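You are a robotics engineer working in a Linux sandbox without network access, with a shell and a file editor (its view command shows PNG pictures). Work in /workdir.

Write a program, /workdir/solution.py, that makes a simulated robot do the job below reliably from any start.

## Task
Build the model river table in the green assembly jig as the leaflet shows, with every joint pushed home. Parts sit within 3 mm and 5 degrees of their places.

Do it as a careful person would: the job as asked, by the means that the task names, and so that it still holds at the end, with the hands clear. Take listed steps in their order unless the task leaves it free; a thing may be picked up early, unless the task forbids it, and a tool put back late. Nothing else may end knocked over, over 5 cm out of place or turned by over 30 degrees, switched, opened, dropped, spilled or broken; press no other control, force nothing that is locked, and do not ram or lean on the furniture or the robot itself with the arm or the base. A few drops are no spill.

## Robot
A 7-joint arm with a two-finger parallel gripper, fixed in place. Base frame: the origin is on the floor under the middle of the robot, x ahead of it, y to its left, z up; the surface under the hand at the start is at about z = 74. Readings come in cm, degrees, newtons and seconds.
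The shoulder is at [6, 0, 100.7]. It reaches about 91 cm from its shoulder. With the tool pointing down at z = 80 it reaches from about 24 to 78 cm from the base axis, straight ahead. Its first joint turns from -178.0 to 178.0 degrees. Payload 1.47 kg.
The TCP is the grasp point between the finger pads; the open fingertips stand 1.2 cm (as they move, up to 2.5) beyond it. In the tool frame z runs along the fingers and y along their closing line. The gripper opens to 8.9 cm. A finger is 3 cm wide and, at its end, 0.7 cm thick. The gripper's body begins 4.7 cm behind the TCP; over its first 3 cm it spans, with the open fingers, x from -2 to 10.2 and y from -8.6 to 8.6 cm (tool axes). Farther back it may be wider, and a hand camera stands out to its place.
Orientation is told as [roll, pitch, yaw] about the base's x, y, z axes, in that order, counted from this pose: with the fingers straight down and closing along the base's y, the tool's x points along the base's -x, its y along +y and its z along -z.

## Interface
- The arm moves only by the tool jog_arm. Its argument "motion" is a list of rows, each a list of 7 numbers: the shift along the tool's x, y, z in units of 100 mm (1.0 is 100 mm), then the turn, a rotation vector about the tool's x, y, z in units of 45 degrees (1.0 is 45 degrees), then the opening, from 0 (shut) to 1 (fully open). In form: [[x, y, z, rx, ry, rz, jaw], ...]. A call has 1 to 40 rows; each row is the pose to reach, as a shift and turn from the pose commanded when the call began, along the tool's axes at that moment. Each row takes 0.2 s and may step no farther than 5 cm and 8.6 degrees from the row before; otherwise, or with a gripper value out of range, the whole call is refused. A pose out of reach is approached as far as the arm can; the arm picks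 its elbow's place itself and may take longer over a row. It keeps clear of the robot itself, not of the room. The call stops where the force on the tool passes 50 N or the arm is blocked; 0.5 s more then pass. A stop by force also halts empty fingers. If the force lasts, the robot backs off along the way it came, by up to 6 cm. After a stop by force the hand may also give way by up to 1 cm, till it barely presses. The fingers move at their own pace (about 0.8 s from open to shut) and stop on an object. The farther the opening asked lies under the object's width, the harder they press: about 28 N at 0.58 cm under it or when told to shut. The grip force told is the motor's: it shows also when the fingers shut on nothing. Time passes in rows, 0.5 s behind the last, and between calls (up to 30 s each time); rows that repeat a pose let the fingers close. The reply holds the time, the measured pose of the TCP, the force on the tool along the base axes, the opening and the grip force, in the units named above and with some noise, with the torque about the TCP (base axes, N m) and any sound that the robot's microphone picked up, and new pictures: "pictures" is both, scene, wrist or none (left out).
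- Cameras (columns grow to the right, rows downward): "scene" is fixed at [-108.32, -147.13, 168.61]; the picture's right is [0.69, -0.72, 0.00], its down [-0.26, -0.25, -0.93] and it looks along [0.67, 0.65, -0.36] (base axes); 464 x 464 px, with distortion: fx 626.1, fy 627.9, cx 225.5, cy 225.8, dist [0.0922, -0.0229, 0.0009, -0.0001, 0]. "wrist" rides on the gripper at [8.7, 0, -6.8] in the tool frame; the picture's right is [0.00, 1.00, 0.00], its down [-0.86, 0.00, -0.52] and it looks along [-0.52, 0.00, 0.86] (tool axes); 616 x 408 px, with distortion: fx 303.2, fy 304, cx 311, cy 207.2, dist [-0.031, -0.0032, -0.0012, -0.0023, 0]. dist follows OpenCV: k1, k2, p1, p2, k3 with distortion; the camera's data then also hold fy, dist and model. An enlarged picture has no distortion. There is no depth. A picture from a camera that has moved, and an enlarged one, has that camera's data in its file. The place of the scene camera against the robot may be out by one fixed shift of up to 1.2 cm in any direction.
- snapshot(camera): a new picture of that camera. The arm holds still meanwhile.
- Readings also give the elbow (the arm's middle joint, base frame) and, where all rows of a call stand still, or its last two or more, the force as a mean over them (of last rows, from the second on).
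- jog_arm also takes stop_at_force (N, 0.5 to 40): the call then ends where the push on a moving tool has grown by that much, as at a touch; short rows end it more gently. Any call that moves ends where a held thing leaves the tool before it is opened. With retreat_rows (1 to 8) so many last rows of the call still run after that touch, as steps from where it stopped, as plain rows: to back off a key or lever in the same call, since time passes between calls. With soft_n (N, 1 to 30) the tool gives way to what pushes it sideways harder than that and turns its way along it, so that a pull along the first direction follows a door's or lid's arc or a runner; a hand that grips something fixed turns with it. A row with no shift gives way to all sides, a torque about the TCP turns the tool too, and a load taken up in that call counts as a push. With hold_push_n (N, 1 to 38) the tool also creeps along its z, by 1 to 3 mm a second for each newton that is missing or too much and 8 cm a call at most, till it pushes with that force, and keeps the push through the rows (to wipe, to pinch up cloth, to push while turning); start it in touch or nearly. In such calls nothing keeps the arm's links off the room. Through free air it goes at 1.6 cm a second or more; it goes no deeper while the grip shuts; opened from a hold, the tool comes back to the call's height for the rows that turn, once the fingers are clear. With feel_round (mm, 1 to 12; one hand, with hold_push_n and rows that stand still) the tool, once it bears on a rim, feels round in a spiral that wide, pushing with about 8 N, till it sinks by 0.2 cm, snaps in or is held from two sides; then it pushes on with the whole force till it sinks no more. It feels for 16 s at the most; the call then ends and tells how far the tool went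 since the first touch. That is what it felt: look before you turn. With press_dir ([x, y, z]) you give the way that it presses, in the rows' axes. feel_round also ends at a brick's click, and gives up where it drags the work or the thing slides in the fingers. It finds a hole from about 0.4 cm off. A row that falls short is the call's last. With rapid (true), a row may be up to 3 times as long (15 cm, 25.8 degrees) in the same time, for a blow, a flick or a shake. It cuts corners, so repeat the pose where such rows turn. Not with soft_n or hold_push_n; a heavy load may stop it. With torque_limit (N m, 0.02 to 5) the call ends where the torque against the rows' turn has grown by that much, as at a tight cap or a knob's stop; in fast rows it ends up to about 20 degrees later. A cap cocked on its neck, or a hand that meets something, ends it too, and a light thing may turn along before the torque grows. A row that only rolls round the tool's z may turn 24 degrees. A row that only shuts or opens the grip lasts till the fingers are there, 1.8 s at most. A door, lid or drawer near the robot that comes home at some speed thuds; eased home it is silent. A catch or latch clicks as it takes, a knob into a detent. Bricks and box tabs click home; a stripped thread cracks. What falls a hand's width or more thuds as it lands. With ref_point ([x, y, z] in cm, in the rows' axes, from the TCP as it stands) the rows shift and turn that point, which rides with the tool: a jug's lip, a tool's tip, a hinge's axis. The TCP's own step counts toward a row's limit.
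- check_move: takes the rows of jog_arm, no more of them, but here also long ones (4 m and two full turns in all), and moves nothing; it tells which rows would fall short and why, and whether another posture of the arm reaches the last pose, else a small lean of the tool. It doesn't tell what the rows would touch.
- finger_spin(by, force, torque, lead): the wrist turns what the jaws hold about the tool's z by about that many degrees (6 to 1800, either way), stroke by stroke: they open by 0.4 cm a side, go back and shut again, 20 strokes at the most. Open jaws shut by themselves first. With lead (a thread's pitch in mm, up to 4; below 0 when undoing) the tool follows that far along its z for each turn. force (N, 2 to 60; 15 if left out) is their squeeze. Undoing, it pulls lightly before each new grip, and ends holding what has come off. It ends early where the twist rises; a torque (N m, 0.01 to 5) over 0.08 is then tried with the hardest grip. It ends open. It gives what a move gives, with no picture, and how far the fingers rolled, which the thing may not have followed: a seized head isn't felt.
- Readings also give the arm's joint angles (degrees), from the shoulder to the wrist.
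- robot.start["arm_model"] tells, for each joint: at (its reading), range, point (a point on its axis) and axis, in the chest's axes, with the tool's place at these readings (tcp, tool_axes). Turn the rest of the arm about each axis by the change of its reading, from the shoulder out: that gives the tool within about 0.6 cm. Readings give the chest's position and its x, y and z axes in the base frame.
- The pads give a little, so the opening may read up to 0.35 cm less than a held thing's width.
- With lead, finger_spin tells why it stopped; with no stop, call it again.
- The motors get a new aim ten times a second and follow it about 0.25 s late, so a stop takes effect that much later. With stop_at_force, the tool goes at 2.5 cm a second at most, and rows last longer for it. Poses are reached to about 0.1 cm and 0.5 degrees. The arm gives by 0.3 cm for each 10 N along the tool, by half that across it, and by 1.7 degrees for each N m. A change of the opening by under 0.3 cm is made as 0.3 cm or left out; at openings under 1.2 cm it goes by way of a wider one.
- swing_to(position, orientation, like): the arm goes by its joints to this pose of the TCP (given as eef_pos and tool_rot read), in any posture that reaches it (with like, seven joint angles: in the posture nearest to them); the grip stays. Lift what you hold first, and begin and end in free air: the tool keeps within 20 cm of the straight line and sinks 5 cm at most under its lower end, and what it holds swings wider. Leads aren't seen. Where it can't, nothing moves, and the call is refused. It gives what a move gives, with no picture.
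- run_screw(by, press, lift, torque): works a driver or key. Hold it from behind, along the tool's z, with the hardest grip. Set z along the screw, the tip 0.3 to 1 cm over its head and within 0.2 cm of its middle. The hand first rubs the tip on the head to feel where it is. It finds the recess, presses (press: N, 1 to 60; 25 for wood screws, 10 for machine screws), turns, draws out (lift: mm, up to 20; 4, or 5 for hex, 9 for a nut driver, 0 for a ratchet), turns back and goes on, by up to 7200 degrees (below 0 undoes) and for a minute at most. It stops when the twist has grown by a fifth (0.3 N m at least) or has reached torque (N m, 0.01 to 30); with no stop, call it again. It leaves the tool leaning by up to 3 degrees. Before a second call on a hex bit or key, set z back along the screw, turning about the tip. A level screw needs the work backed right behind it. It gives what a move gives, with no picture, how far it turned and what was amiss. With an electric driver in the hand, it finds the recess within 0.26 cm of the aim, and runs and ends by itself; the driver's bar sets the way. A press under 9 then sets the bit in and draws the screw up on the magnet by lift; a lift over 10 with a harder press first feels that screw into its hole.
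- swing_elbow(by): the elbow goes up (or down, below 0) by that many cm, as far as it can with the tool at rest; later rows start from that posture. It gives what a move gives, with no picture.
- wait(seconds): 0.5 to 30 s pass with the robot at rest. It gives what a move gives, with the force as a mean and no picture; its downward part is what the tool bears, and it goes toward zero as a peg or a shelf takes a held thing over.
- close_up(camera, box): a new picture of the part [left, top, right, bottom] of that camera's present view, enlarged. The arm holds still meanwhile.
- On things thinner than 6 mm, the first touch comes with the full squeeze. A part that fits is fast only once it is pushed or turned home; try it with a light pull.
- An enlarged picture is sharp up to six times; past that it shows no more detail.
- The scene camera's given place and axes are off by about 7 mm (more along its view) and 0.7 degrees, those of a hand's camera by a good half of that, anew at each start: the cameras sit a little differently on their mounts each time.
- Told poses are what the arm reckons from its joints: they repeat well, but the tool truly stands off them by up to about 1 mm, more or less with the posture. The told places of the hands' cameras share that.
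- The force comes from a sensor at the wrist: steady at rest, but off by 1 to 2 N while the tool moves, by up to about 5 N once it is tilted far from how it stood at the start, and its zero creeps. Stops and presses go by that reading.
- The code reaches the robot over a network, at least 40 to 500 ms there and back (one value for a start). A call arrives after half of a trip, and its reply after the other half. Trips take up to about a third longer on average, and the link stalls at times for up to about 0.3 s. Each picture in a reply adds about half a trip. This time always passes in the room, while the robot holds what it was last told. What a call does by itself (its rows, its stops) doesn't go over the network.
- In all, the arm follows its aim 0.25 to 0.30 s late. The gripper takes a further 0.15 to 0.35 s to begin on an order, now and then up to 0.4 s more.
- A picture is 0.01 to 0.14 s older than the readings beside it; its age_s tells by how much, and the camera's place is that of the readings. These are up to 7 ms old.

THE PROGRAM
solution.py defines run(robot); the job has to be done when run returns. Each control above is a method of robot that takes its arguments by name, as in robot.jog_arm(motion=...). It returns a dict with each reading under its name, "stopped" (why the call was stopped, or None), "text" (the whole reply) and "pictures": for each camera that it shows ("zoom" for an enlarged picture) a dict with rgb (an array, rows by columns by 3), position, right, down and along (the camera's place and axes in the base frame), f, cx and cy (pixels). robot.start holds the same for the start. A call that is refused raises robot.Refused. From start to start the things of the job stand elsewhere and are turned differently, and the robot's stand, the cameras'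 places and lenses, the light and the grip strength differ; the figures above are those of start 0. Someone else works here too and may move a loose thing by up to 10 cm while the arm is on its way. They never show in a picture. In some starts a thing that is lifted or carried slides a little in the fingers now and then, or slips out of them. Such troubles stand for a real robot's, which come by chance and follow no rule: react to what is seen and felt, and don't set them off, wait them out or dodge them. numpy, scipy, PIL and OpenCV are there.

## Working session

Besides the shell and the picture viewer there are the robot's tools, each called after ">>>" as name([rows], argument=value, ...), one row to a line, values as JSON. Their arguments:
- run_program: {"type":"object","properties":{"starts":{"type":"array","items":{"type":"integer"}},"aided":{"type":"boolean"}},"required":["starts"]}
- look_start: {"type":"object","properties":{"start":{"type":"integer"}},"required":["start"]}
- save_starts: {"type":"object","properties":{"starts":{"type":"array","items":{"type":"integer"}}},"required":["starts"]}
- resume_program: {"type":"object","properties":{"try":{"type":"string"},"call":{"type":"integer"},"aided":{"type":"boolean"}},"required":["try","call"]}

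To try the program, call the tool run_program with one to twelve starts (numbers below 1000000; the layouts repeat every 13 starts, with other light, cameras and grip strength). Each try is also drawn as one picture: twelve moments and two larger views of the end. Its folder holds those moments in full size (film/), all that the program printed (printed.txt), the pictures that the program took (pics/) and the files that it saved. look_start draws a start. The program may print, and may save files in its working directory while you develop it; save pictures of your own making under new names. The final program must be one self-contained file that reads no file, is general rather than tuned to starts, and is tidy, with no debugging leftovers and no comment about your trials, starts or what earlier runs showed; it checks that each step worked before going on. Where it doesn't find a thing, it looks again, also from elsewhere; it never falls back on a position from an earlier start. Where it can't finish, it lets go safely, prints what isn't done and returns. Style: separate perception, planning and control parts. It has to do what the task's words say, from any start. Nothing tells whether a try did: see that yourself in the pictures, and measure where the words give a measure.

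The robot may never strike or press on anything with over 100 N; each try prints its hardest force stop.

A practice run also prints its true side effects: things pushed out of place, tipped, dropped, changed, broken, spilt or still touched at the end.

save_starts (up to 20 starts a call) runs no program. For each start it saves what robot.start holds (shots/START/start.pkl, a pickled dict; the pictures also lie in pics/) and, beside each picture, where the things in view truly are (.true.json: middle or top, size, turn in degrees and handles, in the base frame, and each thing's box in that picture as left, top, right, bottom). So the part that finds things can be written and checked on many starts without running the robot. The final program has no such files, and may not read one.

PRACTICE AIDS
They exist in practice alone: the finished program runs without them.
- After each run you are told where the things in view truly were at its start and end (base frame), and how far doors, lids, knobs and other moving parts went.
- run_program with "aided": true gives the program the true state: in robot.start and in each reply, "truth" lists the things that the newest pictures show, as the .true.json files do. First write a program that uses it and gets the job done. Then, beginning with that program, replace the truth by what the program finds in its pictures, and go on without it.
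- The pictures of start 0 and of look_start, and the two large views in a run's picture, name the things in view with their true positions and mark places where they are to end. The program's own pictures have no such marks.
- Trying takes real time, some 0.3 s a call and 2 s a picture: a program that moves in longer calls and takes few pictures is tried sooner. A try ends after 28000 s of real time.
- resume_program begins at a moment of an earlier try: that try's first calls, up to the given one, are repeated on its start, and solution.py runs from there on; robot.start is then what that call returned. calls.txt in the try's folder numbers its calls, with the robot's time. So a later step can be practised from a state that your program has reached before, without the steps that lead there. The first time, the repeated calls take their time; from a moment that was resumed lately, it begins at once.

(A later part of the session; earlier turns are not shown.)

```bash
cd /workdir; cat src/45_plan.py
```

```text
@dataclass(frozen=True, eq=False)
class Step:
    """One part's place in the jig's frame: x to the right, y away from the robot."""
    kind: Kind
    seat: np.ndarray
    support: Kind               # what it is joined to
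    joints: list                # where, in its own frame
    pads: list                  # points of its top on which it can be pressed home
    entry: float                # the height over its seat at which it meets its support
    overtravel: float = 0.2     # how far it is sent past its seat, to push it home
    push: float = 8.0           # with this force at the most
    spread: float = 0.0         # how far outward it is drawn once it is down, to leave the wedges something to pull in

    @property
    def hover(self):
        """The height over its seat to which the part is carried."""
        return self.entry + (3.0 if self.kind is LEG else 2.0)


def leaflet_steps():
    def pair(kind, seat, *rest, **more):
        return [Step(kind, turn(z=half) @ seat, *rest, **more) for half in (0, 180)]

    def across(height):
        return shift(TRESTLE, 0, height) @ turn(z=90)

    def ends(x, z=0.0, y=0.0):
        return [(-x, y, z), (x, y, z)]
    return (pair(FOOT, across(0.0), JIG, ends(6), ends(3.2, 2.6), 0.6)
            + [Step(RAIL, shift(z=0.5), FOOT, ends(TRESTLE, 0.7), ends(TRESTLE, 2.05), 2.1)]
            + pair(LEG, across(1.25), FOOT, ends(2.1, 1.35), ends(2.1, 11.38), 1.35, spread=0.22)
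            + [Step(STRETCHER, shift(-0.01, 0, 5.55), LEG, ends(TRESTLE), ends(5.5, 2.2), 7.05, spread=0.07)]
            + pair(WEDGE, shift(10.6, 0, 4.75) @ turn(y=3.4), STRETCHER, ends(0.5, 3.0), [(0, 0, 5.2)], 3.0, overtravel=-0.18, push=4.0)
            + pair(BEARER, across(11.1), LEG, ends(2.1), ends(2.1, 1.6), 1.5, spread=0.06)
            + pair(WALNUT, shift(0, DOWEL, 12.7), BEARER, ends(TRESTLE), ends(TRESTLE, 1.6, -2.4), 1.6, overtravel=0.05, push=4.0)
            + [Step(RIVER, shift(z=12.7), WALNUT, ends(10, y=2.5) + ends(10, y=-2.5), ends(TRESTLE, 1.6), 1.6, overtravel=0.0)])


class World:
    """What is known of the things on the bench."""
    BEARS = {FOOT: RAIL, RAIL: LEG, LEG: STRETCHER, STRETCHER: WEDGE, BEARER: WALNUT}
    lean = 0.0                  # of the trestle about the jig's x; one walnut half alone tips it in its feet

    def __init__(self):
        self.steps = leaflet_steps()
        self.things = []
        self.jig = None
        self.room = Boxes.spanning([[(-200, -200, 0), (200, 200, BENCH - 0.15)]])
        self.clutter = Boxes.spanning([])
        self.area = None        # the outline within which the bench is known to be
        self.back = None        # how far behind the jig's middle it is known to go on

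    def parts(self):
        return [thing for thing in self.things if any(step.kind is thing.kind for step in self.steps)]

    def loose(self, kind):
        return [thing for thing in self.things if thing.kind is kind and thing.seat is None]

    def fitted(self, *kinds):
        """The fitted parts, or those of these kinds, in the leaflet's order."""
        return [thing for step in self.steps for thing in self.things if thing.step is step and thing.kind in (kinds or [thing.kind])]

    def open_steps(self):
        return [step for step in self.steps if all(thing.step is not step for thing in self.things)]

    def others(self, *left_out):
        return [thing for thing in self.things if thing not in left_out and not thing.lost]

    def obstacles(self, *left_out):
        return Boxes.joined([self.room] + [thing.boxes.grown(0.5 * (thing.kind is LEAFLET)) for thing in self.others(*left_out)])

    def without(self, things):
        world = copy.copy(self)
        world.things = [thing for thing in self.things if thing not in things]
        return world

    def next_step(self):
        """The leaflet's next step; of the legs, the farther goes in first, so that none is carried over the other."""
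        steps = self.open_steps()
        legs = [step for step in steps if step.kind is LEG and steps[0].kind is LEG]
        return max(legs, key=lambda step: np.linalg.norm(self.seats(step)[0][:3, 3] - self.loose(LEG)[0].middle), default=steps[0])

    def last_step(self, kind):
        return [step for step in self.open_steps() if step.kind is kind][-1]

    def before_fitting(self, thing):
        """The world as it will be if this part is the last of its kind to be fitted."""
        world, steps = self.without([]), self.open_steps()
        for step in steps[:steps.index(self.last_step(thing.kind))]:
            part, seat = next(other for other in world.loose(step.kind) if other is not thing), self.seats(step)[0]
            world.things[world.things.index(part)] = Thing(step.kind, seat, step, seat)
        return world

    def put(self, thing, pose):
        """A lost thing has been found; what stood in the slotted block has gone along with it."""
        if thing.kind is HOLDER:
            ends = [on_bench(HOLDER, turn(z=heading(pose[:3, 0]) + half), carry(pose, HOLDER.shape.centre)) for half in (0, 180)]
            pose = min(ends, key=lambda end: difference(thing.pose, end)[1])
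            for part in self.loose(LEG) + self.loose(WEDGE):
                if part.boxes.gap_to(thing.boxes) < -0.5:
                    part.pose, part.lost = pose @ invert(thing.pose) @ part.pose, False
        thing.pose, thing.lost = pose, False

    def loosen(self, thing):
        """A fitted part has left its seat: it is loose again, and so are the parts that went on after it."""
        fitted = self.fitted()
        for other in fitted[fitted.index(thing):]:
            if other is thing or other.kind is not thing.kind:
                other.step = other.seat = None

    def is_pinned(self, thing):
        """Whether all the parts that rest on a fitted one are home, which they couldn't be if it weren't."""
        kind = self.BEARS.get(thing.kind)
        return kind is not None and not self.loose(kind) and all(is_home(other) or self.is_pinned(other) for other in self.fitted(kind))

    def find_seated(self):
        """A loose part that already sits in the seat of a step that is due, with that step and seat."""
        steps = self.open_steps()
        for step in (step for step in steps if step.kind is steps[0].kind):
            for thing, seat in itertools.product(self.loose(step.kind), self.seats(step)):
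                if is_home(Thing(thing.kind, thing.pose, step, seat)):
                    return thing, step, seat
        return None

    def blocking(self, step):
        """The loose parts that lie where the step's part is to go."""
        seated = step.kind.shape.boxes.at(self.seats(step)[0])
        return [thing for thing in self.parts() if thing.seat is None and thing.boxes.gap_to(seated) < 0]

    def likely_poses(self, thing):
        """Where a lost thing was last, and the empty slots and seats into which it may have dropped."""
        poses = [thing.pose] + [self.seats(step)[0] for step in self.open_steps() if step.kind is thing.kind]
        poses += [part.pose for holder in self.loose(HOLDER) for part in slotted(holder) if part.kind is thing.kind]
        return [pose for pose in poses if not any(other.kind is thing.kind and alike(thing.kind, pose, other.pose, 1.0, 18) for other in self.others(thing))]

    def set_bounds(self):
        """The bench is there between the things; behind the last of them may be a wall."""
        corners = np.concatenate([thing.boxes.corners() for thing in self.others()])
        self.area = ConvexHull(corners[:, :2]).equations
        self.back = carry(invert(self.jig.pose), corners)[:, 1].max() + 2
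        self.room = Boxes.joined([self.room, Boxes.spanning([[(-200, self.back, -1), (200, self.back + 50, 150)]]).at(self.jig.pose)])

    def on_bench(self, points, margin=0.0):
        return (points[..., :2] @ self.area[:, :2].T + self.area[:, 2] < margin).all(-1)

    def worth_searching(self, points):
        """Where a lost thing may be: not far from the others, before the wall, and high up only near the jig."""
        local = carry(invert(self.jig.pose), points)
        high = (local[..., 2] > 11) & (np.linalg.norm(local[..., :2], axis=-1) > 20)
        return self.on_bench(points, 11) & (local[..., 1] < self.back) & ~high

    def frame(self, step):
        """The jig's frame, tipped with the trestle if the step's part goes along with that."""
        pivot = shift(0, -np.sign(self.lean), 1)
        return self.jig.pose @ pivot @ turn(x=0 if step.kind in (FOOT, RAIL) else self.lean) @ invert(pivot)

    def set_lean(self, lean):
        frames = [(thing, self.frame(thing.step)) for thing in self.fitted()]
        self.lean = lean
        for thing, before in frames:
            change = self.frame(thing.step) @ invert(before)
            thing.pose, thing.seat = change @ thing.pose, change @ thing.seat

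    def seats(self, step):
        """The poses in which the step's part sits right."""
        return [self.frame(step) @ step.seat @ turn(z=half) for half in (0, 180)[:1 + step.kind.symmetric]]

    def displaced(self, kind, points):
        """Where these points of the drawing are, on the nearest fitted things of that kind."""
        fitted = [thing for thing in self.things if thing.kind is kind and thing.seat is not None]
        nearest = [min(fitted, key=lambda thing: np.linalg.norm(thing.middle - point)) for point in points]
        return np.array([carry(thing.pose @ invert(thing.seat), point) for thing, point in zip(nearest, points)])

    def outward(self, step):
        """The direction from the jig's middle to the end at which the step's part goes."""
        return self.jig.pose[:3, 0] * np.sign(step.seat[0, 3])

    def target(self, step, seat, height=0.0):
        """The pose this high over the seat, shifted and turned on the level to suit where the supports are."""
        lift = shift(*self.frame(step)[:3, 2] * height)
        drawn = carry(lift @ self.frame(step) @ step.seat, step.joints)
        actual = self.displaced(step.support, drawn)
        if step.kind is WEDGE:
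            actual += np.outer((self.displaced(LEG, drawn) - actual) @ self.outward(step), self.outward(step))
        a, b = (points[:, :2] - points[:, :2].mean(0) for points in (drawn, actual))
        angle = heading([(a * b).sum(), (a[:, 0] * b[:, 1] - a[:, 1] * b[:, 0]).sum()])
        return shift(*actual.mean(0)[:2]) @ turn(z=angle) @ shift(*-drawn.mean(0)[:2]) @ lift @ seat

    def way_in(self, step, seat, lowest):
        """The part's poses from over its joint down to the height `lowest`."""
        return [self.target(step, seat, height) for height in (step.entry + 1.0, step.entry + 0.35, lowest)]


def misfit(thing):
    """How far a fitted part is from its seat: sideways at its middle, in height at its highest joint, and in angle."""
    joints = carry(thing.pose, thing.step.joints) - carry(thing.seat, thing.step.joints)
    return (np.linalg.norm((thing.middle - carry(thing.seat, thing.kind.shape.centre))[:2]), joints[:, 2].max(),
            difference(thing.seat, thing.pose)[1])


def is_home(thing):
    """Whether a part is all the way down in its joint; the joint then holds it sideways more closely than the pictures measure."""
    distance, height, angle = misfit(thing)
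    return distance < 0.55 and -0.8 < height < 0.25 and angle < 5


def shows_home(fit, thing):
    return fit.sound and is_home(Thing(thing.kind, fit.pose, thing.step, thing.seat))


def stands_proud(thing):
    """Whether a fitted part is in its joint, but not all the way down."""
    _, height, angle = misfit(thing)
    return 0.15 < height < thing.step.entry - 0.2 and angle < 12


def is_missing(fit):
    """Whether the pictures had a good view of a part's place and did not show it there."""
    return fit.seen > 8 and fit.support < 0.35


class Grip(NamedTuple):
    cost: float
    tool: np.ndarray                    # the tool's pose in the part's frame
    width: float
    settling: np.ndarray = np.eye(4)    # how the part moves, in its own frame, as the fingers shut

    @property
    def shut(self):
        """The tool's pose in the part's frame once the part has settled."""
        return invert(self.settling) @ self.tool


def pinch(x, y, tip, width, yaw, lean=0.0):
    """The tool's pose with the fingers about (x, y), their lowest corner at the height `tip`."""
    raised = tip + 1.55 * abs(np.sin(np.radians(lean)))
    return shift(x, y, raised) @ turn(z=yaw) @ turn(y=lean) @ FINGERS_DOWN @ shift(z=-fingertip(width))


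def bite(kind, tool, width):
    """How far a part reaches in between the pads, on the side where that is less; the tool's pose is in its frame."""
    points = carry(invert(tool), kind.shape.points)
    points = points[np.abs(points[:, 0]) < 1.5]
    return fingertip(width) - max(points[side * points[:, 1] > width / 2 - 0.5, 2].min(initial=9) for side in (-1, 1))


def walnut_span(x):
    """The middle and the width of a walnut half between the fingers at x."""
    width = 2.2 + DOWEL - 0.05 - RIVER_BANK(x + np.linspace(-1.5, 1.5, 7)).min()
    return 2.2 - width / 2, width


LEANS = (0, -8, 8, -15, 15, -22, 22)


def grips(kind):
    """The ways to hold a part for fitting it, the best first. At yaw 0 the camera is towards -x."""
    found = []

    def add(places, tips, width, yaws, leans=(0,), y=0.0, cost=0):
        for (i, x), (j, tip), yaw, lean in itertools.product(enumerate(places), enumerate(tips), yaws, leans):
            along = x * np.sign(np.cos(np.radians(yaw))) if kind.symmetric else x
            found.append(Grip(cost + i + j + abs(lean) / 5, pinch(along, y, tip, width, yaw, lean), width))
    if kind is FOOT:
        add((0, -2, 2), (0.4, 1.1), 2.6, (0, 180), LEANS)
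    elif kind is RAIL:
        add((-3.5, -2, 0, 2, 3.5), (0.5, 1.05), 1.6, (0, 180))
    elif kind is LEG:
        add((0,), (7.1, 8.0), 1.2, (0, 180), LEANS)
        add((0,), (9.98,), 5.6, (90, 270), (0, -8, 8, -14, 14), cost=8)
    elif kind is STRETCHER:
        add((-2.5, 0, 2.5), (0.6, 1.05), 2.4, (0, 180))
    elif kind is WEDGE:
        add((-1.05, 1.05), (3.6,), 0.7, (0, 180), (0, -8, 8, -15, 15))
    elif kind is BEARER:
        add((0, -2, 2), (0.25, 0.6), 2.6, (0, 180), LEANS)
    elif kind is WALNUT:
        for x, cost in ((2.8, 0), (-6.0, 2)):
            middle, width = walnut_span(x)
            add((x,), (0.25, 0.6), width, (180, 0), LEANS, y=middle, cost=cost)
    elif kind is RIVER:
        add((0,), (0.7, 1.03), 4.26, (11, 191))
    return sorted(found, key=lambda grip: grip.cost)


def release_height(step, tool, width):
    """How far over its seat a part has to be let go, because the fingers can't follow it."""
    return 1.75 - (tool[2, 3] - fingertip(width)) if step.kind is RIVER else 0.0


class Handle(NamedTuple):
    """A box between two opposite faces of a part; the frame's y runs across them."""
    frame: np.ndarray
    size: tuple


def handles(kind):
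    def bar(places, width, height, y=0.0):
< truncated lines 299-456 >
..., step=3.0):
        """Poses from the start to over the goal, and poses down to the goal; or None."""
        if direct := self.arch(start, goal, gap, obstacles, load, step):
            return direct
        forth = self.way_down(goal, gap, obstacles, load, step)
        back = forth and self.way_down(start, gap, obstacles, load, step)
        over = back and self.arch(back[0][0], forth[0][0], gap, obstacles, load, step)
        return over and ((back[0] + back[1])[::-1] + over[0] + over[1] + forth[0], forth[1])

    def arch(self, start, goal, gap, obstacles, load, step):
        """A route straight up, across as low as there is room for, and straight down; a load is kept from the bench's edge."""
        lowest, underneath = min(start[2, 3], goal[2, 3]), Boxes.joined([obstacles, self.LOW_THINGS])
        shapes = itertools.product((0, 2, 4, 7, 10, 14, 19, 25, 32, 40), (0, 8, 18))
        for rise, inward in sorted(shapes, key=lambda shape: shape[0] + 2 * shape[1] * bool(load)):
            first, second = (self.raised(pose, lowest + rise, inward) for pose in (start, goal))
            if first is None or second is None:
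                continue
            across = self.sweep(first[1], second[1], step)
            if (all(self.room(pose, gap, underneath, load, joints) >= 1.5 for pose, joints in across[::-1])
                    and self.is_clear(start, first[0], gap, obstacles, load) and self.is_clear(goal, second[0], gap, obstacles, load)):
                return (between(start, first[0], step) + [pose for pose, _ in across[1:-1]] + [second[0]],
                        between(second[0], goal, step))
        return None

    def sweep(self, first, second, step):
        """Poses and joints on the even way between two postures, no step longer than asked."""
        count = int(np.abs(second - first).max() / 7) + 2
        while True:
            postures = np.linspace(first, second, count)
            poses = [self.kinematics.forward(joints)[0] for joints in postures]
            longest = np.max([np.divide(difference(a, b), (step, 7.5)) for a, b in zip(poses, poses[1:])])
            if longest <= 1:
                return list(zip(poses, postures))
            count = int(count * longest) + 1

    def viewpoint(self, point, distance, pitch, facing):
        """A view pose with room, looking as nearly as can be along the heading `facing`; or None."""
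        obstacles = self.world.obstacles()
        for farther, offset in itertools.product((1, 1.3), (0, 20, -20, 45, -45, 70, -70)):
            pose = view_pose(point, distance * farther, facing + offset, pitch)
            if self.room(pose, FULL_GAP, obstacles) > 1.5:
                return pose
        return None

    def best_views(self, thing, count):
        """View poses from different sides, from which most of a part's edges can be seen."""
        shape, obstacles, views = thing.kind.shape, self.world.obstacles(), []
        points, occluders = carry(thing.pose, shape.points[::3]), [(shape, thing.pose)] + occluding(self.world.others(), thing)
        for facing, pitch in itertools.product(range(0, 360, 20), (5, -12, -27, -42)):
            poses = (view_pose(thing.middle, distance + 0.4 * shape.size.max(), facing, pitch) for distance in (15, 21))
            pose = next((pose for pose in poses if self.room(pose, FULL_GAP, obstacles) > 1.5), None)
            if pose is not None:
                views.append((in_sight((pose @ CAMERA_MOUNT)[:3, 3], points, occluders).sum(), facing, pose))
        chosen = {}
        for _, facing, pose in sorted(views, key=lambda view: -view[0]):
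            if len(chosen) < count and all(abs(wrap(facing - other)) > 55 for other in chosen):
                chosen[facing] = pose
        return list(chosen.values())

    def views_round(self, point, count):
        """View poses from well apart round a point, as steep as the reach allows; in the order in which the wrist turns."""
        obstacles, azimuth, chosen = self.world.obstacles(), self.kinematics.polar(shift(*point))[1], []
        for distance, pitch, facing in itertools.product((35, 25, 48), (22, -5, -20, -33), range(90, 450, 15)):
            pose = view_pose(point, distance, azimuth + facing, pitch)
            apart = [difference(pose @ CAMERA_MOUNT, other @ CAMERA_MOUNT)[0] > distance / 2 - 1 for other in chosen]
            if len(chosen) < count and all(apart) and self.room(pose, FULL_GAP, obstacles) > 1.5:
                chosen.append(pose)
        return sorted(chosen, key=lambda pose: self.kinematics.posture(pose)[6])

    def can_fetch(self, thing, grip, opening, obstacles):
        """Whether the hand can come down to this grip, and then lift the part and carry it off."""
        tool, load = thing.pose @ grip.tool, load_boxes(thing.kind, invert(grip.shut))
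        lifted = shift(z=2.0) @ tool
        return (self.is_clear(tool, lifted, grip.width, obstacles, load) and self.way_down(lifted, grip.width, obstacles, load)
                and self.way_down(backed(tool, 4), opening, Boxes.joined([obstacles, thing.boxes])))

    def choose_grip(self, thing, step):
        """A grip, its opening, and the seat, that leave room both where the part lies and where it goes."""
        obstacles = self.world.obstacles(thing)
        for grip in grips(thing.kind):
            tool = thing.pose @ grip.tool
            opening = tool[2, 2] < -0.6 and not has_failed(thing, grip) and self.opening(tool, grip.width, obstacles, (0.8, 0.5, 0.25))
            seats = [seat for seat in self.world.seats(step) if opening and self.can_fit(step, seat, grip.tool, grip.width, obstacles)]
            if seats and self.can_fetch(thing, grip, opening, obstacles):
                return grip, opening, min(seats, key=lambda seat: abs(self.kinematics.posture(seat @ grip.tool)[6]))
        return None

    def can_fit(self, step, seat, tool, width, obstacles, margin=0.08):
        """Whether a part can be taken down to just over its seat and let go, with the tool at this pose in the part's frame."""
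        last = shift(z=release_height(step, tool, width) + 0.2) @ seat @ tool
        return (self.opening(last, width, obstacles, (0.3,), margin) is not None
                and self.room(shift(z=step.hover) @ seat @ tool, width, obstacles) > margin)

    def choose_clasp(self, thing, choices=None):
        """A grip and its opening by which a part can be lifted and taken away."""
        shape, obstacles = thing.kind.shape, self.world.obstacles(thing)
        neighbours = Boxes.joined(other.boxes for other in self.world.others(thing))
        least, floor = min(0.3, thing.boxes.gap_to(neighbours) - 0.01), min(BENCH, carry(thing.pose, shape.vertices)[:, 2].min())
        dead_ends = []
        for grip in clasps(thing) if choices is None else choices:
            tool, hand, load = thing.pose @ grip.tool, hand_boxes(grip.width), shape.boxes.at(invert(grip.shut))
            rest = on_bench(thing.kind, rests(thing.kind, grip.shut)[0][1], thing.middle)
            if (has_failed(thing, grip) or min(lowest_point(hand.at(tool)) - floor, lowest_point(hand.at(rest @ grip.shut)) - BENCH) < 0.2
                    or hand.at(tool).gap_to(obstacles) < 0.2 or hand_boxes(grip.width + 0.6).gap_to(load) < 0.03
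                    or load.at(tool).gap_to(neighbours) < least or bite(thing.kind, grip.shut, grip.width) < 0.35
                    or self.room(tool, grip.width, obstacles) < 0.2):
                continue
            free = [gap for gap in np.arange(grip.width, FULL_GAP, 0.2) if hand_boxes(gap).at(tool).gap_to(thing.boxes) > 0.05]
            opening = free and self.opening(tool, free[0], obstacles, (0.6, 0.3))
            if opening and all(difference(tool, other)[1] > 9 for other in dead_ends):
                if self.can_fetch(thing, grip, opening, obstacles):
                    return grip, opening
                dead_ends.append(tool)
        return None

    def can_take(self, thing):
        return bool(self.choose_grip(thing, self.world.last_step(thing.kind)) or self.choose_clasp(thing))

    def within(self, world):
        return Planner(self.kinematics, world)

    def hemmed_in(self):
        """A part beside the jig that can be moved now, but could not be taken for its step once the table has grown."""
        world = self.world
        for thing in world.parts():
            if thing.seat is None and thing.moves < 2 and thing.boxes.gap_to(world.jig.boxes, 10) < 10:
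                later = self.within(world.before_fitting(thing))
                if not later.choose_grip(thing, world.last_step(thing.kind)) and self.choose_clasp(thing):
                    return thing
        return None

    def in_the_way(self, thing):
        """A loose part that can be moved and that, alone or with others nearer, keeps the hand from this one."""
        near = sorted((other for other in self.world.parts() if other.seat is None and other is not thing),
                      key=lambda other: other.boxes.gap_to(thing.boxes, 30))[:5]
        for count in range(1, len(near) + 1):
            if self.within(self.world.without(near[:count])).can_take(thing):
                return next((other for other in near[:count][::-1] if self.choose_clasp(other)), None)
        return None

    def free_spots(self, thing, attitude, away_from):
        """Poses on the bench with room all round for a part in this attitude; the nearest first."""
        world, shoulder = self.world, self.kinematics.shoulder[:2]
        around = Boxes.joined([world.clutter] + [other.boxes for other in world.others(thing)] + [other.boxes.grown(20) for other in away_from])
        grid = np.array(list(itertools.product(np.arange(-70, 71, 2.5), repeat=2))) + shoulder
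        grid = grid[world.on_bench(grid) & (np.linalg.norm(grid - shoulder, axis=1) > 30)]
        grid = grid[np.argsort(np.linalg.norm(grid - thing.middle[:2], axis=1))]
        change = thing.pose @ invert(attitude)
        nearest = heading([change[0, 0] + change[1, 1], change[1, 0] - change[0, 1]])
        tall = np.ptp(carry(attitude, thing.kind.shape.vertices)[:, 2]) > 4
        for (margin, reach), point in itertools.product(((10, 64), (6, 64), (3, 64), (1.5, 64), (0.6, 70))[0 if tall else 2:], grid):
            spot = Boxes.spanning([[(*point, BENCH), (*point, BENCH + 1)]])
            if np.linalg.norm(point - shoulder) < reach and spot.gap_to(around, margin) >= margin:
                for angle in (0, 30, -30, 60, -60, 90, -90, 135, -135, 180):
                    pose = on_bench(thing.kind, turn(z=nearest + angle) @ attitude, point)
                    boxes = thing.kind.shape.boxes.at(pose)
                    if world.on_bench(boxes.corners()).all() and boxes.gap_to(around, margin) >= margin:
                        yield pose

    def choose_spot(self, thing, hold, width, away_from=()):
        """A free place for the held part, where it can be taken for its step, or else be tipped further towards upright."""
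        kind, world, held = thing.kind, self.world, Grip(0, invert(hold), width)
        obstacles = world.obstacles(thing)
        now, later = self.within(world.without([thing])), self.within(world.before_fitting(thing).without([thing]))
        for tips, attitude in rests(kind, held.tool):
            lying = Thing(kind, on_bench(kind, attitude, thing.middle))
            if lowest_point(hand_boxes(width).at(lying.pose @ held.tool)) < BENCH + 0.1:
                continue
            onward = [grip for grip in clasps(lying, askew=False) if rests(kind, grip.shut)[0][0] < tips]
            for placed in (Thing(kind, pose) for pose in self.free_spots(thing, attitude, away_from)):
                opening = self.opening(placed.pose @ held.tool, width, obstacles, (0.9,))
                if (opening and (now.choose_clasp(placed, onward) if tips else later.choose_grip(placed, world.last_step(kind)))
                        and self.can_fetch(placed, held, opening, obstacles)):
                    return placed.pose
        return None

    def ways_out(self, thing):
        """Level shifts that give a loose part clearly more room or bring it within easy reach; the best first."""
        neighbours, found = Boxes.joined(other.boxes for other in self.world.others(thing)), []

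        def beyond_reach(way):
            return max(0.0, self.kinematics.polar(way @ shift(*thing.middle))[0] - 78)
        now, far = thing.boxes.gap_to(neighbours, 4), beyond_reach(np.eye(4))
        for angle in range(0, 360, 6):
            for length in range(1, 31):
                way = shift(*turn(z=angle)[:3, 0] * length)
                boxes = thing.boxes.at(way)
                room = boxes.gap_to(neighbours, 4)
                if room < min(now - 0.15, 0.2):
                    break
                ease = room + far - beyond_reach(way)
                if ease > max(now, 0) + 0.7 and self.world.on_bench(boxes.corners(), 2 + far).all():
                    found.append((ease - 0.08 * length, way))
        return [way for _, way in sorted(found, key=lambda entry: -entry[0])]

    def choose_drag(self, thing):
        """The pose in which the shut fingers touch the top of a loose part, and the shift that draws it clear; or None."""
        obstacles, tops = self.world.obstacles(thing), []
        for handle in handles(thing.kind):
            over = (thing.pose @ handle.frame)[:3, 3] + (0, 0, 40)
            tops.append(over - (0, 0, thing.boxes.first_hit(over, np.array([[0, 0, -1.0]]))[0]))
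        tops = sorted((top for top in tops if top[2] > BENCH), key=lambda top: np.linalg.norm((top - thing.middle)[:2]))
        tools = [shift(*top) @ pinch(0, 0, 0, 0, yaw, lean) for lean in (0, -15, 15, -30, 30) for top in tops[:4] for yaw in range(0, 360, 30)]
        tools += [raking(top, self.kinematics.polar(thing.pose)[1] + aside, lean, roll)
                  for top in tops[:6] for lean in (40, 46, 52, 58) for aside in (0, -15, 15) for roll in (0, 90, -90)]
        tools = [tool for tool in tools if self.room(tool, 0, obstacles) > 0.2]
        for way, tool in itertools.product(self.ways_out(thing)[:40], tools):
            if (all(self.room(pose, 0, obstacles) > 0.2 for pose in between(tool, way @ tool, 1.5)[::-1])
                    and all(self.way_down(shift(z=1.5) @ end, 0, obstacles) for end in (tool, way @ tool))):
                return tool, way
        return None

    def choose_press(self, thing, point):
        """The pose in which the shut fingers touch a fitted part at this point of its top; or None."""
        obstacles, base = self.world.obstacles(thing), heading(thing.pose[:3, 0])
        for offset, lean, yaw in itertools.product((0, -0.6, 0.6, -1.2, 1.2, -1.7, 1.7), (0, -6, 6), (0, 180, 90, 270)):
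            tool = shift(*point) @ turn(z=base + yaw) @ pinch(offset, 0, 0, 0, 0, lean)
            if all(self.room(shift(z=height) @ tool, 0, obstacles) > 0.03 for height in (0.1, 1.5, 3, 5)):
                return tool
        return None
```

```bash
cd /workdir; sed -n 295,460p src/45_plan.py
```

```text
def handles(kind):
    def bar(places, width, height, y=0.0):
        frames = [shift(x, y, height / 2) for x in places]
        return [handle for frame in frames for handle in (Handle(frame, (1.6, width, height)), Handle(frame @ turn(x=90), (1.6, height, width)))]
    if kind is FOOT:
        return bar((-2.2, 2.2), 2.6, 2.6) + [Handle(shift(x, 0, height / 2), (1.6, 2.6, height)) for x, height in ((0, 2.6), (-4.4, 2.2), (4.4, 2.2))]
    if kind is RAIL:
        return bar((0, -3.5, 3.5, -6.5, 6.5), 1.6, 2.05)
    if kind is STRETCHER:
        return bar((0, -3.5, 3.5, -7, 7), 2.4, 2.2)
    if kind is BEARER:
        return bar((0, -2.5, 2.5), 2.6, 1.6) + [Handle(shift(x, 0, 0.8), (1.6, 2.6, 1.6)) for x in (-5, 5)]
    if kind is WALNUT:
        return [handle for x in (2.8, -6, 6) for handle in bar((x,), walnut_span(x)[1], 1.6, walnut_span(x)[0])]
    if kind is RIVER:
        return [Handle(turn(z=11) @ frame, size) for frame, size in bar((0,), 4.26, 1.6)]
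    if kind is LEG:
        return ([Handle(shift(z=z) @ turn(z=90), (1.2, 5.6, 1.55)) for z in (10.6, 3.6, 2.0)]
                + [Handle(shift(x, 0, z) @ turn(z=90), (1.2, 1.4, 1.55)) for x in (-2.1, 2.1) for z in (10.6, 11.5, -0.3)]
                + [Handle(shift(x, 0, 8.8), (2.4, 1.2, 2.0)) for x in (-3.1, 3.1)] + [Handle(shift(z=2.8), (5.6, 1.2, 3.0))])
    return ([Handle(shift(z=z) @ turn(z=90), (0.7, 1 + 0.135 * z, 1.6)) for z in (3.9, 2.6, 0.9)]
            + [Handle(shift(z=3.9), (1.52, 0.7, 2.6)), Handle(shift(z=2.6) @ turn(x=90), (1.0, 5.2, 0.7))])


# The attitudes in which a part stands on the bench, each with the number of times that it has to be
# taken and tipped over by a quarter turn to get it upright. A long part goes by way of standing on end.
LONG_RESTS = [(0, turn()), (1, turn(y=90)), (1, turn(y=-90)), (2, turn(x=90)), (2, turn(x=-90)), (2, turn(x=180))]
TALL_RESTS = {kind: [(0, turn()), (1, turn(x=90)), (1, turn(x=-90)), (1, turn(y=90 - taper)), (1, turn(y=taper - 90))]
              for kind, taper in ((LEG, 11.8), (WEDGE, 3.85))}


def rests(kind, tool):
    """The rests in which a part can be set down, with the tool at this pose in its frame; the best first."""
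    return [(tips, attitude) for tips, attitude in TALL_RESTS.get(kind, LONG_RESTS) if attitude[2] @ tool[:, 2] < -0.6]


def clasps_from_above(kind, pose, askew):
    """Grips on the handles of a part in this pose, with the hand leaning and, if allowed, turned and rolled askew."""
    back, centre = invert(pose), carry(pose, kind.shape.centre)
    skews, rolls = ((0, -12, 12, -24, 24, -36, 36), (0, -8, 8, -16, 16)) if askew else ((0,), (0,))
    for handle in handles(kind):
        frame, width = pose @ handle.frame, handle.size[1]
        middle, across = frame[:3, 3], frame[:3, 1]
        if abs(across[2]) > 0.6:
            continue
        top = middle[2] + np.abs(frame[2, :3]) @ (handle.size[0], 0, handle.size[2]) / 2
        lever = np.linalg.norm(np.cross(middle - centre, across))
        for half, skew, roll in itertools.product((0, 180), skews, rolls):
            square = turn(z=heading(across) - 90) @ turn(x=np.degrees(np.arcsin(across[2]))) @ turn(z=half)
            closing = turn(z=skew) @ square @ turn(x=roll)
            settling = back @ shift(*middle) @ closing @ invert(square) @ shift(*-middle) @ pose
            tops = top + square[2, 1] * np.array([-width, width]) / 2
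            for lean in (0, -12, 12, -22, 22, -32, 32, -42, 42, -48, 48, -52, 52):
                attitude = closing @ turn(y=lean)
                reached = rests(kind, back @ square @ turn(y=lean) @ FINGERS_DOWN)
                corners = carry(attitude, [[(x, y * width / 2, 0) for x in (-1.55, 1.55)] for y in (-1, 1)])
                contact = carry(attitude, (np.clip(lean / 20, -1, 1), 0, 0))
                tool = shift(*(middle - contact)[:2], (tops - corners[..., 2].min(1)).min()) @ attitude @ FINGERS_DOWN @ shift(z=-fingertip(width))
                for rank, depth in enumerate((1.9, 1.3, 0.98, 0.75, 0.48) if reached else ()):
                    cost = 30 * reached[0][0] + abs(lean) / 15 + abs(skew) / 10 + abs(roll) / 5 + lever / 3 + rank
                    yield Grip(cost, back @ shift(z=-depth) @ tool, width, settling)


def clasps(thing, askew=True):
    """Ways to take a part only to move it: first those that get it nearest to upright, and of them the least askew."""
    found = list(clasps_from_above(thing.kind, thing.pose, askew))
    if thing.pose[2, 2] < 0.5 and thing.kind not in TALL_RESTS:
        found += [grip for grip in clasps_from_above(thing.kind, np.eye(4), False) if thing.pose[2] @ grip.tool[:, 2] < -0.6]
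    return sorted(found, key=lambda grip: grip.cost)


def has_failed(thing, grip):
    """Whether the fingers have two failures on record at much the same place, shutting the same way."""
    tip = thing.pose @ grip.tool @ shift(z=fingertip(grip.width))
    return 2 <= sum(np.linalg.norm(tip[:2, 3] - miss[:2, 3]) < 1.5 and tip[2, 3] > miss[2, 3] - 0.25 and abs(tip[:3, 1] @ miss[:3, 1]) > 0.9
                    for miss in thing.misses)


def load_boxes(kind, hold):
    """The room that a held part needs, in the tool's frame; a leg can sink far in the fingers without falling out."""
    load = kind.shape.boxes.at(hold)
    return Boxes.joined([load, load.at(shift(z=1.0))]) if kind is LEG else load


def lowest_point(boxes):
    return (boxes.centres[:, 2] - (np.abs(boxes.axes[:, 2]) * boxes.halves).sum(1)).min()


def raking(point, outward, lean, roll):
    """The tool's pose in which the shut fingers reach out along this heading and touch down on the point."""
    tool = turn(z=outward + 180) @ turn(y=lean) @ FINGERS_DOWN @ turn(z=roll)
    corners = finger_boxes(0).at(tool).corners()
    return shift(*(point - corners[corners[:, 2] < corners[:, 2].min() + 0.01].mean(0))) @ tool


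def view_pose(point, distance, yaw, pitch):
    """The tool's pose from which the camera has the point a little above the picture's middle."""
    attitude = turn(z=yaw) @ turn(y=pitch) @ FINGERS_DOWN
    seen = carry(attitude @ CAMERA_MOUNT, distance * unit(np.array([0, -0.08, 1])))
    return shift(*(point - seen)) @ attitude


def backed(tool, distance):
    return tool @ shift(z=-distance)


class Planner:
    """Checks poses and ways for reach and for room."""
    LOW_THINGS = Boxes.spanning([[(-200, -200, 0), (200, 200, BENCH + 2.5)]])

    def __init__(self, kinematics, world):
        self.kinematics, self.world = kinematics, world

    def room(self, tool, gap, obstacles, load=None, joints=None):
        """The least gap between the obstacles and the arm with its load; below 0 if out of reach."""
        joints = self.kinematics.posture(tool) if joints is None else joints
        if joints is None:
            return -10.0
        carried = Boxes.joined([hand_boxes(gap)] + ([load] if load else []))
        return Boxes.joined([carried.at(tool), self.kinematics.forearm(joints)]).gap_to(obstacles)

    def opening(self, tool, width, obstacles, slacks, margin=0.08):
        """The widest opening with which the hand can come down to the pose, or leave it; or None."""
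        if self.room(tool, width, obstacles) < margin:
            return None
        for slack in slacks:
            gap = min(FULL_GAP, width + 2 * slack)
            if all(self.room(backed(tool, back), gap, obstacles) > margin for back in (0, 2, 4)):
                return gap
        return None

    def raised(self, tool, height, inward=0.0):
        """The pose at that height, drawn towards the shoulder as far as asked or as the reach needs."""
        radius, azimuth = self.kinematics.polar(tool)
        for pull in np.r_[inward + np.array([0, 1, 2, 4, 7, 11, 16]), -2, -4]:
            pose = turn(z=azimuth) @ shift(x=-min(pull, max(radius - 28, 0))) @ turn(z=-azimuth) @ tool
            pose[2, 3] = max(height, tool[2, 3])
            joints = self.kinematics.posture(pose)
            if joints is not None:
                return pose, joints
        return None

    def is_clear(self, start, end, gap, obstacles, load):
        """Whether the straight way keeps clear of the obstacles, or at least comes no nearer than its start."""
        margin = min(0.5, self.room(start, gap, obstacles, load) - 0.1)
        return all(self.room(pose, gap, obstacles, load) >= margin for pose in between(start, end, 1.0))

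    def overhead(self, pose):
        """An easy pose high over the bench, in the same direction from the shoulder."""
        azimuth = self.kinematics.polar(pose)[1]
        return shift(*self.kinematics.shoulder[:2]) @ turn(z=azimuth) @ shift(42, 0, BENCH + 42) @ turn(z=180) @ FINGERS_DOWN

    def way_down(self, goal, gap, obstacles, load=None, step=3.0):
        """A route to the goal from overhead, at the last along the fingers if need be; or None."""
        for pose in (backed(goal, distance) for distance in (0, 5, 10)):
            if self.is_clear(goal, pose, gap, obstacles, load) and (arch := self.arch(self.overhead(goal), pose, gap, obstacles, load, step)):
                return [self.overhead(goal)] + arch[0], arch[1] + between(pose, goal, 1.0)
        return None

    def route(self, start, goal, gap, obstacles, load=None, step=3.0):
        """Poses from the start to over the goal, and poses down to the goal; or None."""
        if direct := self.arch(start, goal, gap, obstacles, load, step):
            return direct
        forth = self.way_down(goal, gap, obstacles, load, step)
```

```bash
cd /workdir; cat src/60_arm.py src/65_eye.py src/75_scout.py
```

```text
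# ======================================================================================
# Control
# ======================================================================================

class Arm:
    """Sends moves to the robot and keeps track of the commanded pose, `aim`.

    The joints' zeros are a little off, so the tool doesn't stand quite where it is told to; `pose` and `aim` allow for that.
    """

    def __init__(self, robot):
        self.robot = robot
        self.kinematics = Kinematics(robot.start)
        self.reading = robot.start
        self.zero_errors = np.zeros(7)
        self.told_aim = self.told
        self.opening = min(FULL_GAP, self.gap)

    @property
    def told(self):
        rotation = Rotation.from_euler("xyz", self.reading["tool_rot"], degrees=True).as_matrix()
        return make_pose(self.reading["eef_pos"], rotation) @ FINGERS_DOWN

    @property
    def jacobian(self):
        return self.kinematics.jacobian(self.reading["joint angles"])

    @property
    def error(self):
        return pose_of(self.jacobian @ self.zero_errors)

    @property
    def pose(self):
        return self.told @ self.error

    @property
    def aim(self):
        return self.told_aim @ self.error

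    @property
    def gap(self):
        return self.reading["finger_gap"]

    def send(self, poses, **options):
        """One call, with a row for each pose. Tells whether it ran to its end."""
        goals, back = list(np.array(poses) @ invert(self.error)), invert(self.told_aim)
        rows = [np.r_[twist_of(back @ goal) / [10, 10, 10, 45, 45, 45], self.opening / FULL_GAP].tolist() for goal in goals]
        self.reading = self.robot.jog_arm(motion=rows, **{"pictures": "none", **options})
        distance, angle = difference(self.told, goals[-1])
        ended = not self.reading["stopped"] and distance < 1.5 and angle < 4
        self.told_aim = goals[-1] if ended else self.nearest_on([self.told_aim] + goals)
        ended or log("stopped:", self.reading["stopped"], distance, angle, self.reading["contact_force"], self.gap)
        return ended

    def nearest_on(self, goals):
        """A stopped call leaves the aim on the rows' line, as far along as the tool got."""
        line, reached = [pose for a, b in zip(goals, goals[1:]) for pose in [a] + between(a, b, 0.05, 0.5)], self.told
        nearest = min(line, key=lambda pose: np.dot(difference(pose, reached), (1, 0.1)))
        return nearest if np.dot(difference(nearest, reached), (1, 0.1)) < 0.5 else reached

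    def follow(self, poses, **options):
        """Goes through the poses, in as many calls as that takes."""
        batch = []
        for pose in poses:
            if len(batch) == 40 or (batch and difference(self.aim, pose)[1] > 150):
                if not self.send(batch, **options):
                    return False
                batch = []
            batch.append(pose)
        return self.send(batch, **options)

    def rest(self, rows=2, **options):
        return self.send([self.aim] * rows, **options)

    def set_opening(self, gap):
        if gap != self.opening:
            self.opening = gap
            self.rest(1)
            self.rest(2)

    def swing(self, goal):
        """Goes by the joints, into the posture with the elbow above the line to the hand; tells whether the arm could."""
        joints = self.kinematics.posture(goal)
        if joints is None:
            return False
        goal = goal @ invert(pose_of(self.kinematics.jacobian(joints) @ self.zero_errors))
        angles = Rotation.from_matrix((goal @ FINGERS_DOWN)[:3, :3]).as_euler("xyz", degrees=True)
        try:
            self.reading = self.robot.swing_to(position=goal[:3, 3].tolist(), orientation=angles.tolist(), like=joints.tolist())
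        except self.robot.Refused:
            return False
        self.told_aim = self.told if self.reading["stopped"] else goal
        return not self.reading["stopped"]

    def raise_elbow(self, allowed):
        """Rows let the elbow stray aside; beyond the allowed angle it is brought back. Tells whether nothing stopped that."""
        joints = self.kinematics.posture(self.aim)
        if joints is not None and np.abs(wrap(joints - self.reading["joint angles"])).max() > allowed:
            np.abs(wrap(joints - self.reading["joint angles"])).max() > 40 and log("swing by", joints - self.reading["joint angles"])
            self.swing(self.aim)
        return not self.reading["stopped"]


class Eye:
    """Takes pictures with the hand camera and measures things in them."""

    def __init__(self, arm):
        self.arm = arm
        self.mount_error = np.eye(4)
        self.mount_readings = []    # how far the camera's told place on the tool lies from the usual one
        self.tint = bench_tint(self.shot(arm.robot.start["pictures"]["wrist"]))

    def shot(self, picture, enlarged=False):
        if not enlarged:
            self.mount_readings.append(twist_of(invert(self.arm.told @ CAMERA_MOUNT) @ told_pose(picture)))
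        mount = CAMERA_MOUNT @ pose_of(np.median(self.mount_readings, axis=0))
        return Shot(picture, mount, self.arm.jacobian, self.arm.gap, enlarged).place(self.mount_error, self.arm.zero_errors)

    def look(self):
        self.arm.rest(3, pictures="wrist")
        return self.shot(self.arm.reading["pictures"]["wrist"])

    def enlarge(self, wide, pixel, factor):
        size = np.array(wide.rgb.shape[1::-1], float)
        corner = np.clip(pixel - size / factor / 2, 0, size - size / factor)
        reply = self.arm.robot.close_up(camera="wrist", box=np.r_[corner, corner + size / factor].tolist())
        return self.shot(reply["pictures"]["zoom"], enlarged=True)

    def details(self, wide, points, most):
        """Enlarged pictures that between them show most of the points."""
        pixels, depth = wide.project(points)
        factor = np.clip(np.median(depth) / wide.focal[0] / 0.018, 2, 6)
        half = np.array(wide.rgb.shape[1::-1]) / factor / 2 * 0.92
        shots, left = [], pixels
        while len(shots) < most and len(left) > 0.08 * len(pixels):
            middles = np.concatenate([left[::5] + half * offset for offset in ((0, 0), (0, 0.8), (0, -0.8), (0.8, 0), (-0.8, 0))])
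            inside = (np.abs(left - middles[:, None]) < half).all(2)
            chosen = inside[inside.sum(1).argmax()]
            shots.append(self.enlarge(wide, (left[chosen].min(0) + left[chosen].max(0)) / 2, factor))
            left = left[~chosen]
        return shots

    def photograph(self, things, others, most=3, wide=None):
        """The present view, and enlarged pictures of what it shows of the things."""
        wide = wide or self.look()
        points = np.concatenate([carry(thing.pose, thing.kind.shape.points[visible_edges(thing.kind.shape, thing.pose, wide, occluding(others, thing))])
                                 for thing in things])
        return [wide] + (self.details(wide, points, most) if len(points) >= 8 else [])


class Scout:
    """Takes the camera to where it can see things, and keeps the world's record of them true."""
    ON_THE_BENCH = {FOOT: 2, RAIL: 1, STRETCHER: 1, BEARER: 2, WALNUT: 2, RIVER: 1, HOLDER: 1}
    SAFE_HEIGHT = BENCH + 39

    def __init__(self, hand):
        self.hand, self.arm, self.eye, self.planner, self.world = hand, hand.arm, hand.eye, hand.planner, hand.world

    def overviews(self, azimuths, radius=55):
        """Pictures from high above the bench, in those of these directions from the shoulder that the arm can take."""
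        arm = self.arm
        for azimuth in azimuths:
            point = carry(shift(*arm.kinematics.shoulder[:2], BENCH) @ turn(z=azimuth), (radius, -10, 0))
            goal = view_pose(point, 51, azimuth - 90, 15)
            if self.visit(goal) if arm.aim[2, 3] < self.SAFE_HEIGHT - 0.5 else arm.swing(goal):
                yield self.eye.look()

    def sweep(self, radius, offsets):
        return list(self.overviews(self.arm.kinematics.polar(self.world.jig.pose)[1] + np.array(offsets), radius))

    def find_jig(self):
        start = self.arm.kinematics.polar(self.arm.aim)[1]
        for shot in self.overviews(start + np.array([0, 25, -25, 50, -50, 75, -75, 100, -100])):
            if found := identify(PlanView([shot], self.eye.tint, shot.eye, 45), {JIG: 1}, [], calibrated=False):
                return found[0]
        raise Trouble("the jig is nowhere to be seen")

    def survey(self):
        """Finds the jig, the leaflet and the parts, and measures how the camera sits on the hand."""
        arm, world, eye = self.arm, self.world, self.eye
        arm.set_opening(FULL_GAP)
        self.hand.line(shift(z=max(0, self.SAFE_HEIGHT - arm.aim[2, 3])) @ arm.aim, 3.0)
        jig = world.jig = self.find_jig()
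        plan = PlanView(self.sweep(55, range(-54, 73, 18)), eye.tint, jig.middle, 72)
        jig.pose = (identify(plan, {JIG: 1}, [], calibrated=False) or [jig])[0].pose
        jig.pose = max(jig.pose, jig.pose @ turn(z=180), key=lambda pose: pose[:2, 1] @ jig.middle[:2])
        self.take_stock(plan, calibrated=False)
        self.calibrate()
        for shot in plan.shots:
            shot.place(eye.mount_error, arm.zero_errors)
        self.take_stock(plan, calibrated=True)
        for radius in (53, 42):
            if self.missing():
                plan.shots += self.sweep(radius, range(-81, 100, 18))
                self.take_stock(plan, calibrated=True)
        if self.missing():
            raise Trouble("not found: " + ", ".join(kind.name for kind in self.missing()))
        world.clutter = find_clutter(plan, world.things)
        world.set_bounds()

    def missing(self):
        counts = {kind: count - len(self.world.loose(kind)) for kind, count in self.ON_THE_BENCH.items()}
        return {kind: count for kind, count in counts.items() if count}

    def take_stock(self, plan, calibrated):
        """Lists afresh what the pictures show round the jig."""
        world = self.world
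        world.things = [world.jig] + find_leaflet(plan, world.jig.pose)
        while found := identify(plan, self.missing(), world.things, calibrated):
            world.things += found
        for holder in world.loose(HOLDER):
            world.things += holder_contents(plan.shots, holder, self.eye.tint)

    def calibrate(self):
        """Looks at the jig's four screws from all round, with the jig now to the left and now to the right."""
        jig, eye, views = self.world.jig, self.eye, []
        azimuth, screws = self.arm.kinematics.polar(jig.pose)[1], carry(jig.pose, JIG_SCREWS)
        for turned, distance in ((0, 24), (27, 28), (-14, 22)):
            for yaw, pitch, ahead, aside in ((45, 0, 0, 10), (45, 15, -4, -10), (135, 22, 0, -10), (135, -10, 3, 10),
                                             (225, 22, -4, 10), (225, -10, 3, -10), (315, 0, 3, -10), (315, 15, 0, 10)):
                point = jig.pose[:3, 3] + carry(turn(z=azimuth + yaw + turned), (ahead, aside, 0))
                if self.visit(view_pose(point, distance, azimuth + yaw + turned, pitch)):
                    wide = eye.look()
                    shots = [(eye.enlarge(wide, wide.project(screws[screw])[0], 6), screw) for screw in np.nonzero(wide.sees(screws))[0]]
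                    crosses = [(shot, screw, screw_cross(shot, screws[screw], eye.tint)) for shot, screw in shots]
                    views.append([cross for cross in crosses if cross[2] is not None])
            if sum(map(len, views)) >= 20:
                mount_error, zero_errors, pose, misses = calibrate(views, jig.pose)
                log("calibration", np.median(eye.mount_readings, axis=0), [len(view) for view in views], twist_of(mount_error), twist_of(pose), np.percentile(misses, [50, 80, 100]))
                if (misses < 0.04).sum() >= 19:
                    eye.mount_error, self.arm.zero_errors, jig.pose, jig.seat = mount_error, zero_errors, pose, pose
                    return
        raise Trouble("the camera could not be measured against the jig")

    def visit(self, pose):
        """Goes to a view pose, if there is room there and a way to it, and spreads the fingers so that they hide little."""
        arm, obstacles = self.arm, self.world.obstacles()
        if (pose is None or min(self.planner.room(pose, gap, obstacles) for gap in (arm.opening, FULL_GAP)) < 0.5
                or not self.planner.route(arm.aim, pose, arm.opening, obstacles)):
            return False
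        self.hand.travel(pose)
        arm.set_opening(FULL_GAP)
        return True

    def sight(self, thing, grip):
        """Measures a loose part closely, from above the grip that is meant for it; in doubt also from elsewhere."""
        goal, others = thing.pose @ grip.tool, self.world.others(thing)
        poses = [self.planner.raised(backed(goal, back), goal[2, 3] + height) for back, height in ((4, 8), (8, 12), (12, 17))]
        if not (any(self.visit(raised[0]) for raised in poses if raised) or any(map(self.visit, self.planner.best_views(thing, 3)))):
            raise Trouble(f"there is no view of the {thing.kind.name}")
        shots = self.eye.photograph([thing], others)
        fit = fit_loose(thing, shots, others)
        if fit.support > 0.3 and (fit.support < 0.55 or fit.weakest < 0.4):
            log("doubt", thing.kind.name, twist_of(invert(thing.pose) @ fit.pose), fit.support, fit.weakest)
            shots += self.photograph([thing], self.planner.best_views(thing, 2))
            fit = fit_loose(thing, shots, others)
        keep("sight", thing, self.world, shots, fit)
        log("sight", thing.kind.name, twist_of(invert(thing.pose) @ fit.pose), fit.support, fit.weakest)
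        if not fit.sound:
            thing.lost = True
            raise Trouble(f"the {thing.kind.name} is not where it was")
        thing.pose = fit.pose

    def photograph(self, things, poses):
        return [shot for pose in poses if self.visit(pose) for shot in self.eye.photograph(things, self.world.others())]

    def inspect(self, things):
        """Measures fitted parts, a single one from two sides, several from four; in doubt it looks again."""
        world = self.world
        corners = np.concatenate([thing.boxes.corners() for thing in things])
        middle, size = (corners.min(0) + corners.max(0)) / 2, np.ptp(corners, axis=0).max()
        outer = carry(invert(world.jig.pose), middle)[0]
        views = (((-40, -25), (35, -30), (145, -30), (220, -25)) if len(things) > 1 else ((225, -5), (140, -15)) if outer > 3
                 else ((-45, -5), (40, -15)) if outer < -3 else ((-55, -5), (235, -15)))
        shots = self.photograph(things, [self.planner.viewpoint(middle, 15 + 0.4 * size, pitch, heading(world.jig.pose[:3, 0]) + facing)
                                         for facing, pitch in views])
        if world.lean or (world.fitted(WALNUT) and not world.fitted(RIVER)):
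            self.measure_lean(shots)
        fits = []
        for thing in things:
            fit, seen = fit_in_place(thing, shots, world.others(thing)), shots
            if not shows_home(fit, thing) or fit.spread[:3].max() > 0.06:
                log("doubt", thing.kind.name, twist_of(invert(thing.seat) @ fit.pose), fit.support, fit.weakest, fit.seen, fit.spread)
                seen = shots + self.photograph([thing], self.planner.best_views(thing, 2))
                fit = fit_in_place(thing, seen, world.others(thing))
            keep("inspect", thing, world, seen, fit)
            log("inspect", thing.kind.name, twist_of(invert(world.jig.pose) @ fit.pose @ invert(thing.seat) @ world.jig.pose @ shift(*(thing.step.seat @ shift(*thing.kind.shape.centre))[:3, 3])) - np.r_[(thing.step.seat @ shift(*thing.kind.shape.centre))[:3, 3], 0, 0, 0], fit.support, fit.weakest, fit.seen, fit.spread[:3].max())
            thing.pose = fit.pose if fit.sound else thing.pose
            fits.append(fit)
        return fits

    def measure_lean(self, shots):
        """Finds from the bearers how far the trestle has tipped."""
        world, bearers, trials = self.world, self.world.fitted(BEARER), []
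        for lean in (0, -2, 2, -4, 4):
            world.set_lean(lean)
            fits = [refit(bearer, shots, world.others(bearer), IN_PLACE, 0.4) for bearer in bearers]
            trials.append((sum(fit.support * fit.weakest for fit in fits), fits))
        fits = max(trials, key=lambda trial: trial[0])[1]
        rises = [np.sign(fit.pose[:3, 0] @ world.jig.pose[:3, 1]) * fit.pose[:3, 0] @ world.jig.pose[:3, 2] for fit in fits if fit.sound]
        world.set_lean(np.degrees(np.mean(rises)) if rises and len(world.fitted(WALNUT)) == 1 else 0.0)
        log("lean", world.lean, np.degrees(rises), np.array([trial[0] for trial in trials]))
        for bearer, fit in zip(bearers, fits):
            bearer.pose = fit.pose if fit.sound else bearer.pose

    def search(self, thing):
        """Looks for a lost thing round where it was last, then over the whole bench."""
        world = self.world
        self.look_round(thing.middle)
        for radius in (55, 42):
            if not thing.lost:
                return
            shots = self.sweep(radius, range(-81, 100, 18))
            space = SpaceView(shots, self.eye.tint, thing.kind.material, world.others(thing), world.worth_searching, world.jig.middle, 72, 0.7)
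            for _ in range(3):
                places = space.places(thing.kind.shape)
                if thing.lost and places and places[0][0] > 0.35:
                    point = carry(places[0][1], thing.kind.shape.centre)
                    log("overview", radius, places[0][0], point)
                    space.clear(point, 6)
                    self.look_round(point)
        if thing.lost:
            raise Impasse(f"the {thing.kind.name} is nowhere to be seen")

    def look_round(self, point):
        """Looks at a place from all sides, for whatever is lost."""
        point = np.r_[point[:2], BENCH + 2]
        shots = [self.eye.look() for pose in self.planner.views_round(point, 6) if self.visit(pose)]
        self.check_loose(shots, point)
        for thing in sorted(self.world.things, key=lambda thing: thing.kind is not HOLDER):
            if thing.lost:
                self.recognise(thing, shots, point)

    def recognise(self, thing, shots, point):
        """If the pictures seem to show a lost thing near the point, it is measured from close by."""
        world, others = self.world, self.world.others(thing)
        places = SpaceView(shots, self.eye.tint, thing.kind.material, others, world.worth_searching, point, 25, 0.4).places(thing.kind.shape)
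        fits = fit_anyhow(thing, world.likely_poses(thing), places, shots, others)
        keep("search", thing, world, shots, fits[0] if fits else Fit(thing.pose))
        log("search", thing.kind.name, len(shots), [round(place[0], 2) for place in places[:1]], np.array([fit.support for fit in fits[:8]]))
        if not fits or fits[0].support < 0.4:
            return
        found = Thing(thing.kind, fits[0].pose)
        world.things.append(found)
        try:
            shots = self.photograph([found], self.planner.best_views(found, 3))
        finally:
            world.things.remove(found)
        fit = next(iter(fit_anyhow(thing, [fit.pose for fit in fits[:6]], [], shots, others)), Fit(thing.pose))
        keep("found", thing, world, shots, fit)
        log("found", twist_of(fit.pose @ shift(*thing.kind.shape.centre)), fit.pose[2, :3], fit.support, fit.weakest)
        if fit.sound and fit.weakest > 0.22:
            world.put(thing, fit.pose)

    def check_loose(self, shots, point):
        """Loose things near the point may have been knocked: those that the pictures don't show are lost."""
        for thing in self.world.others():
            if thing.seat is None and thing.kind is not LEAFLET and thing.boxes.gap_to(Boxes.spanning([[point, point]]), 18) < 18:
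                fit = fit_loose(thing, shots, self.world.others(thing))
                log("loose", thing.kind.name, fit.support, fit.weakest, fit.seen, difference(fit.pose, thing.pose)[0])
                thing.lost = is_missing(fit)
                thing.pose = fit.pose if fit.sound else thing.pose
```

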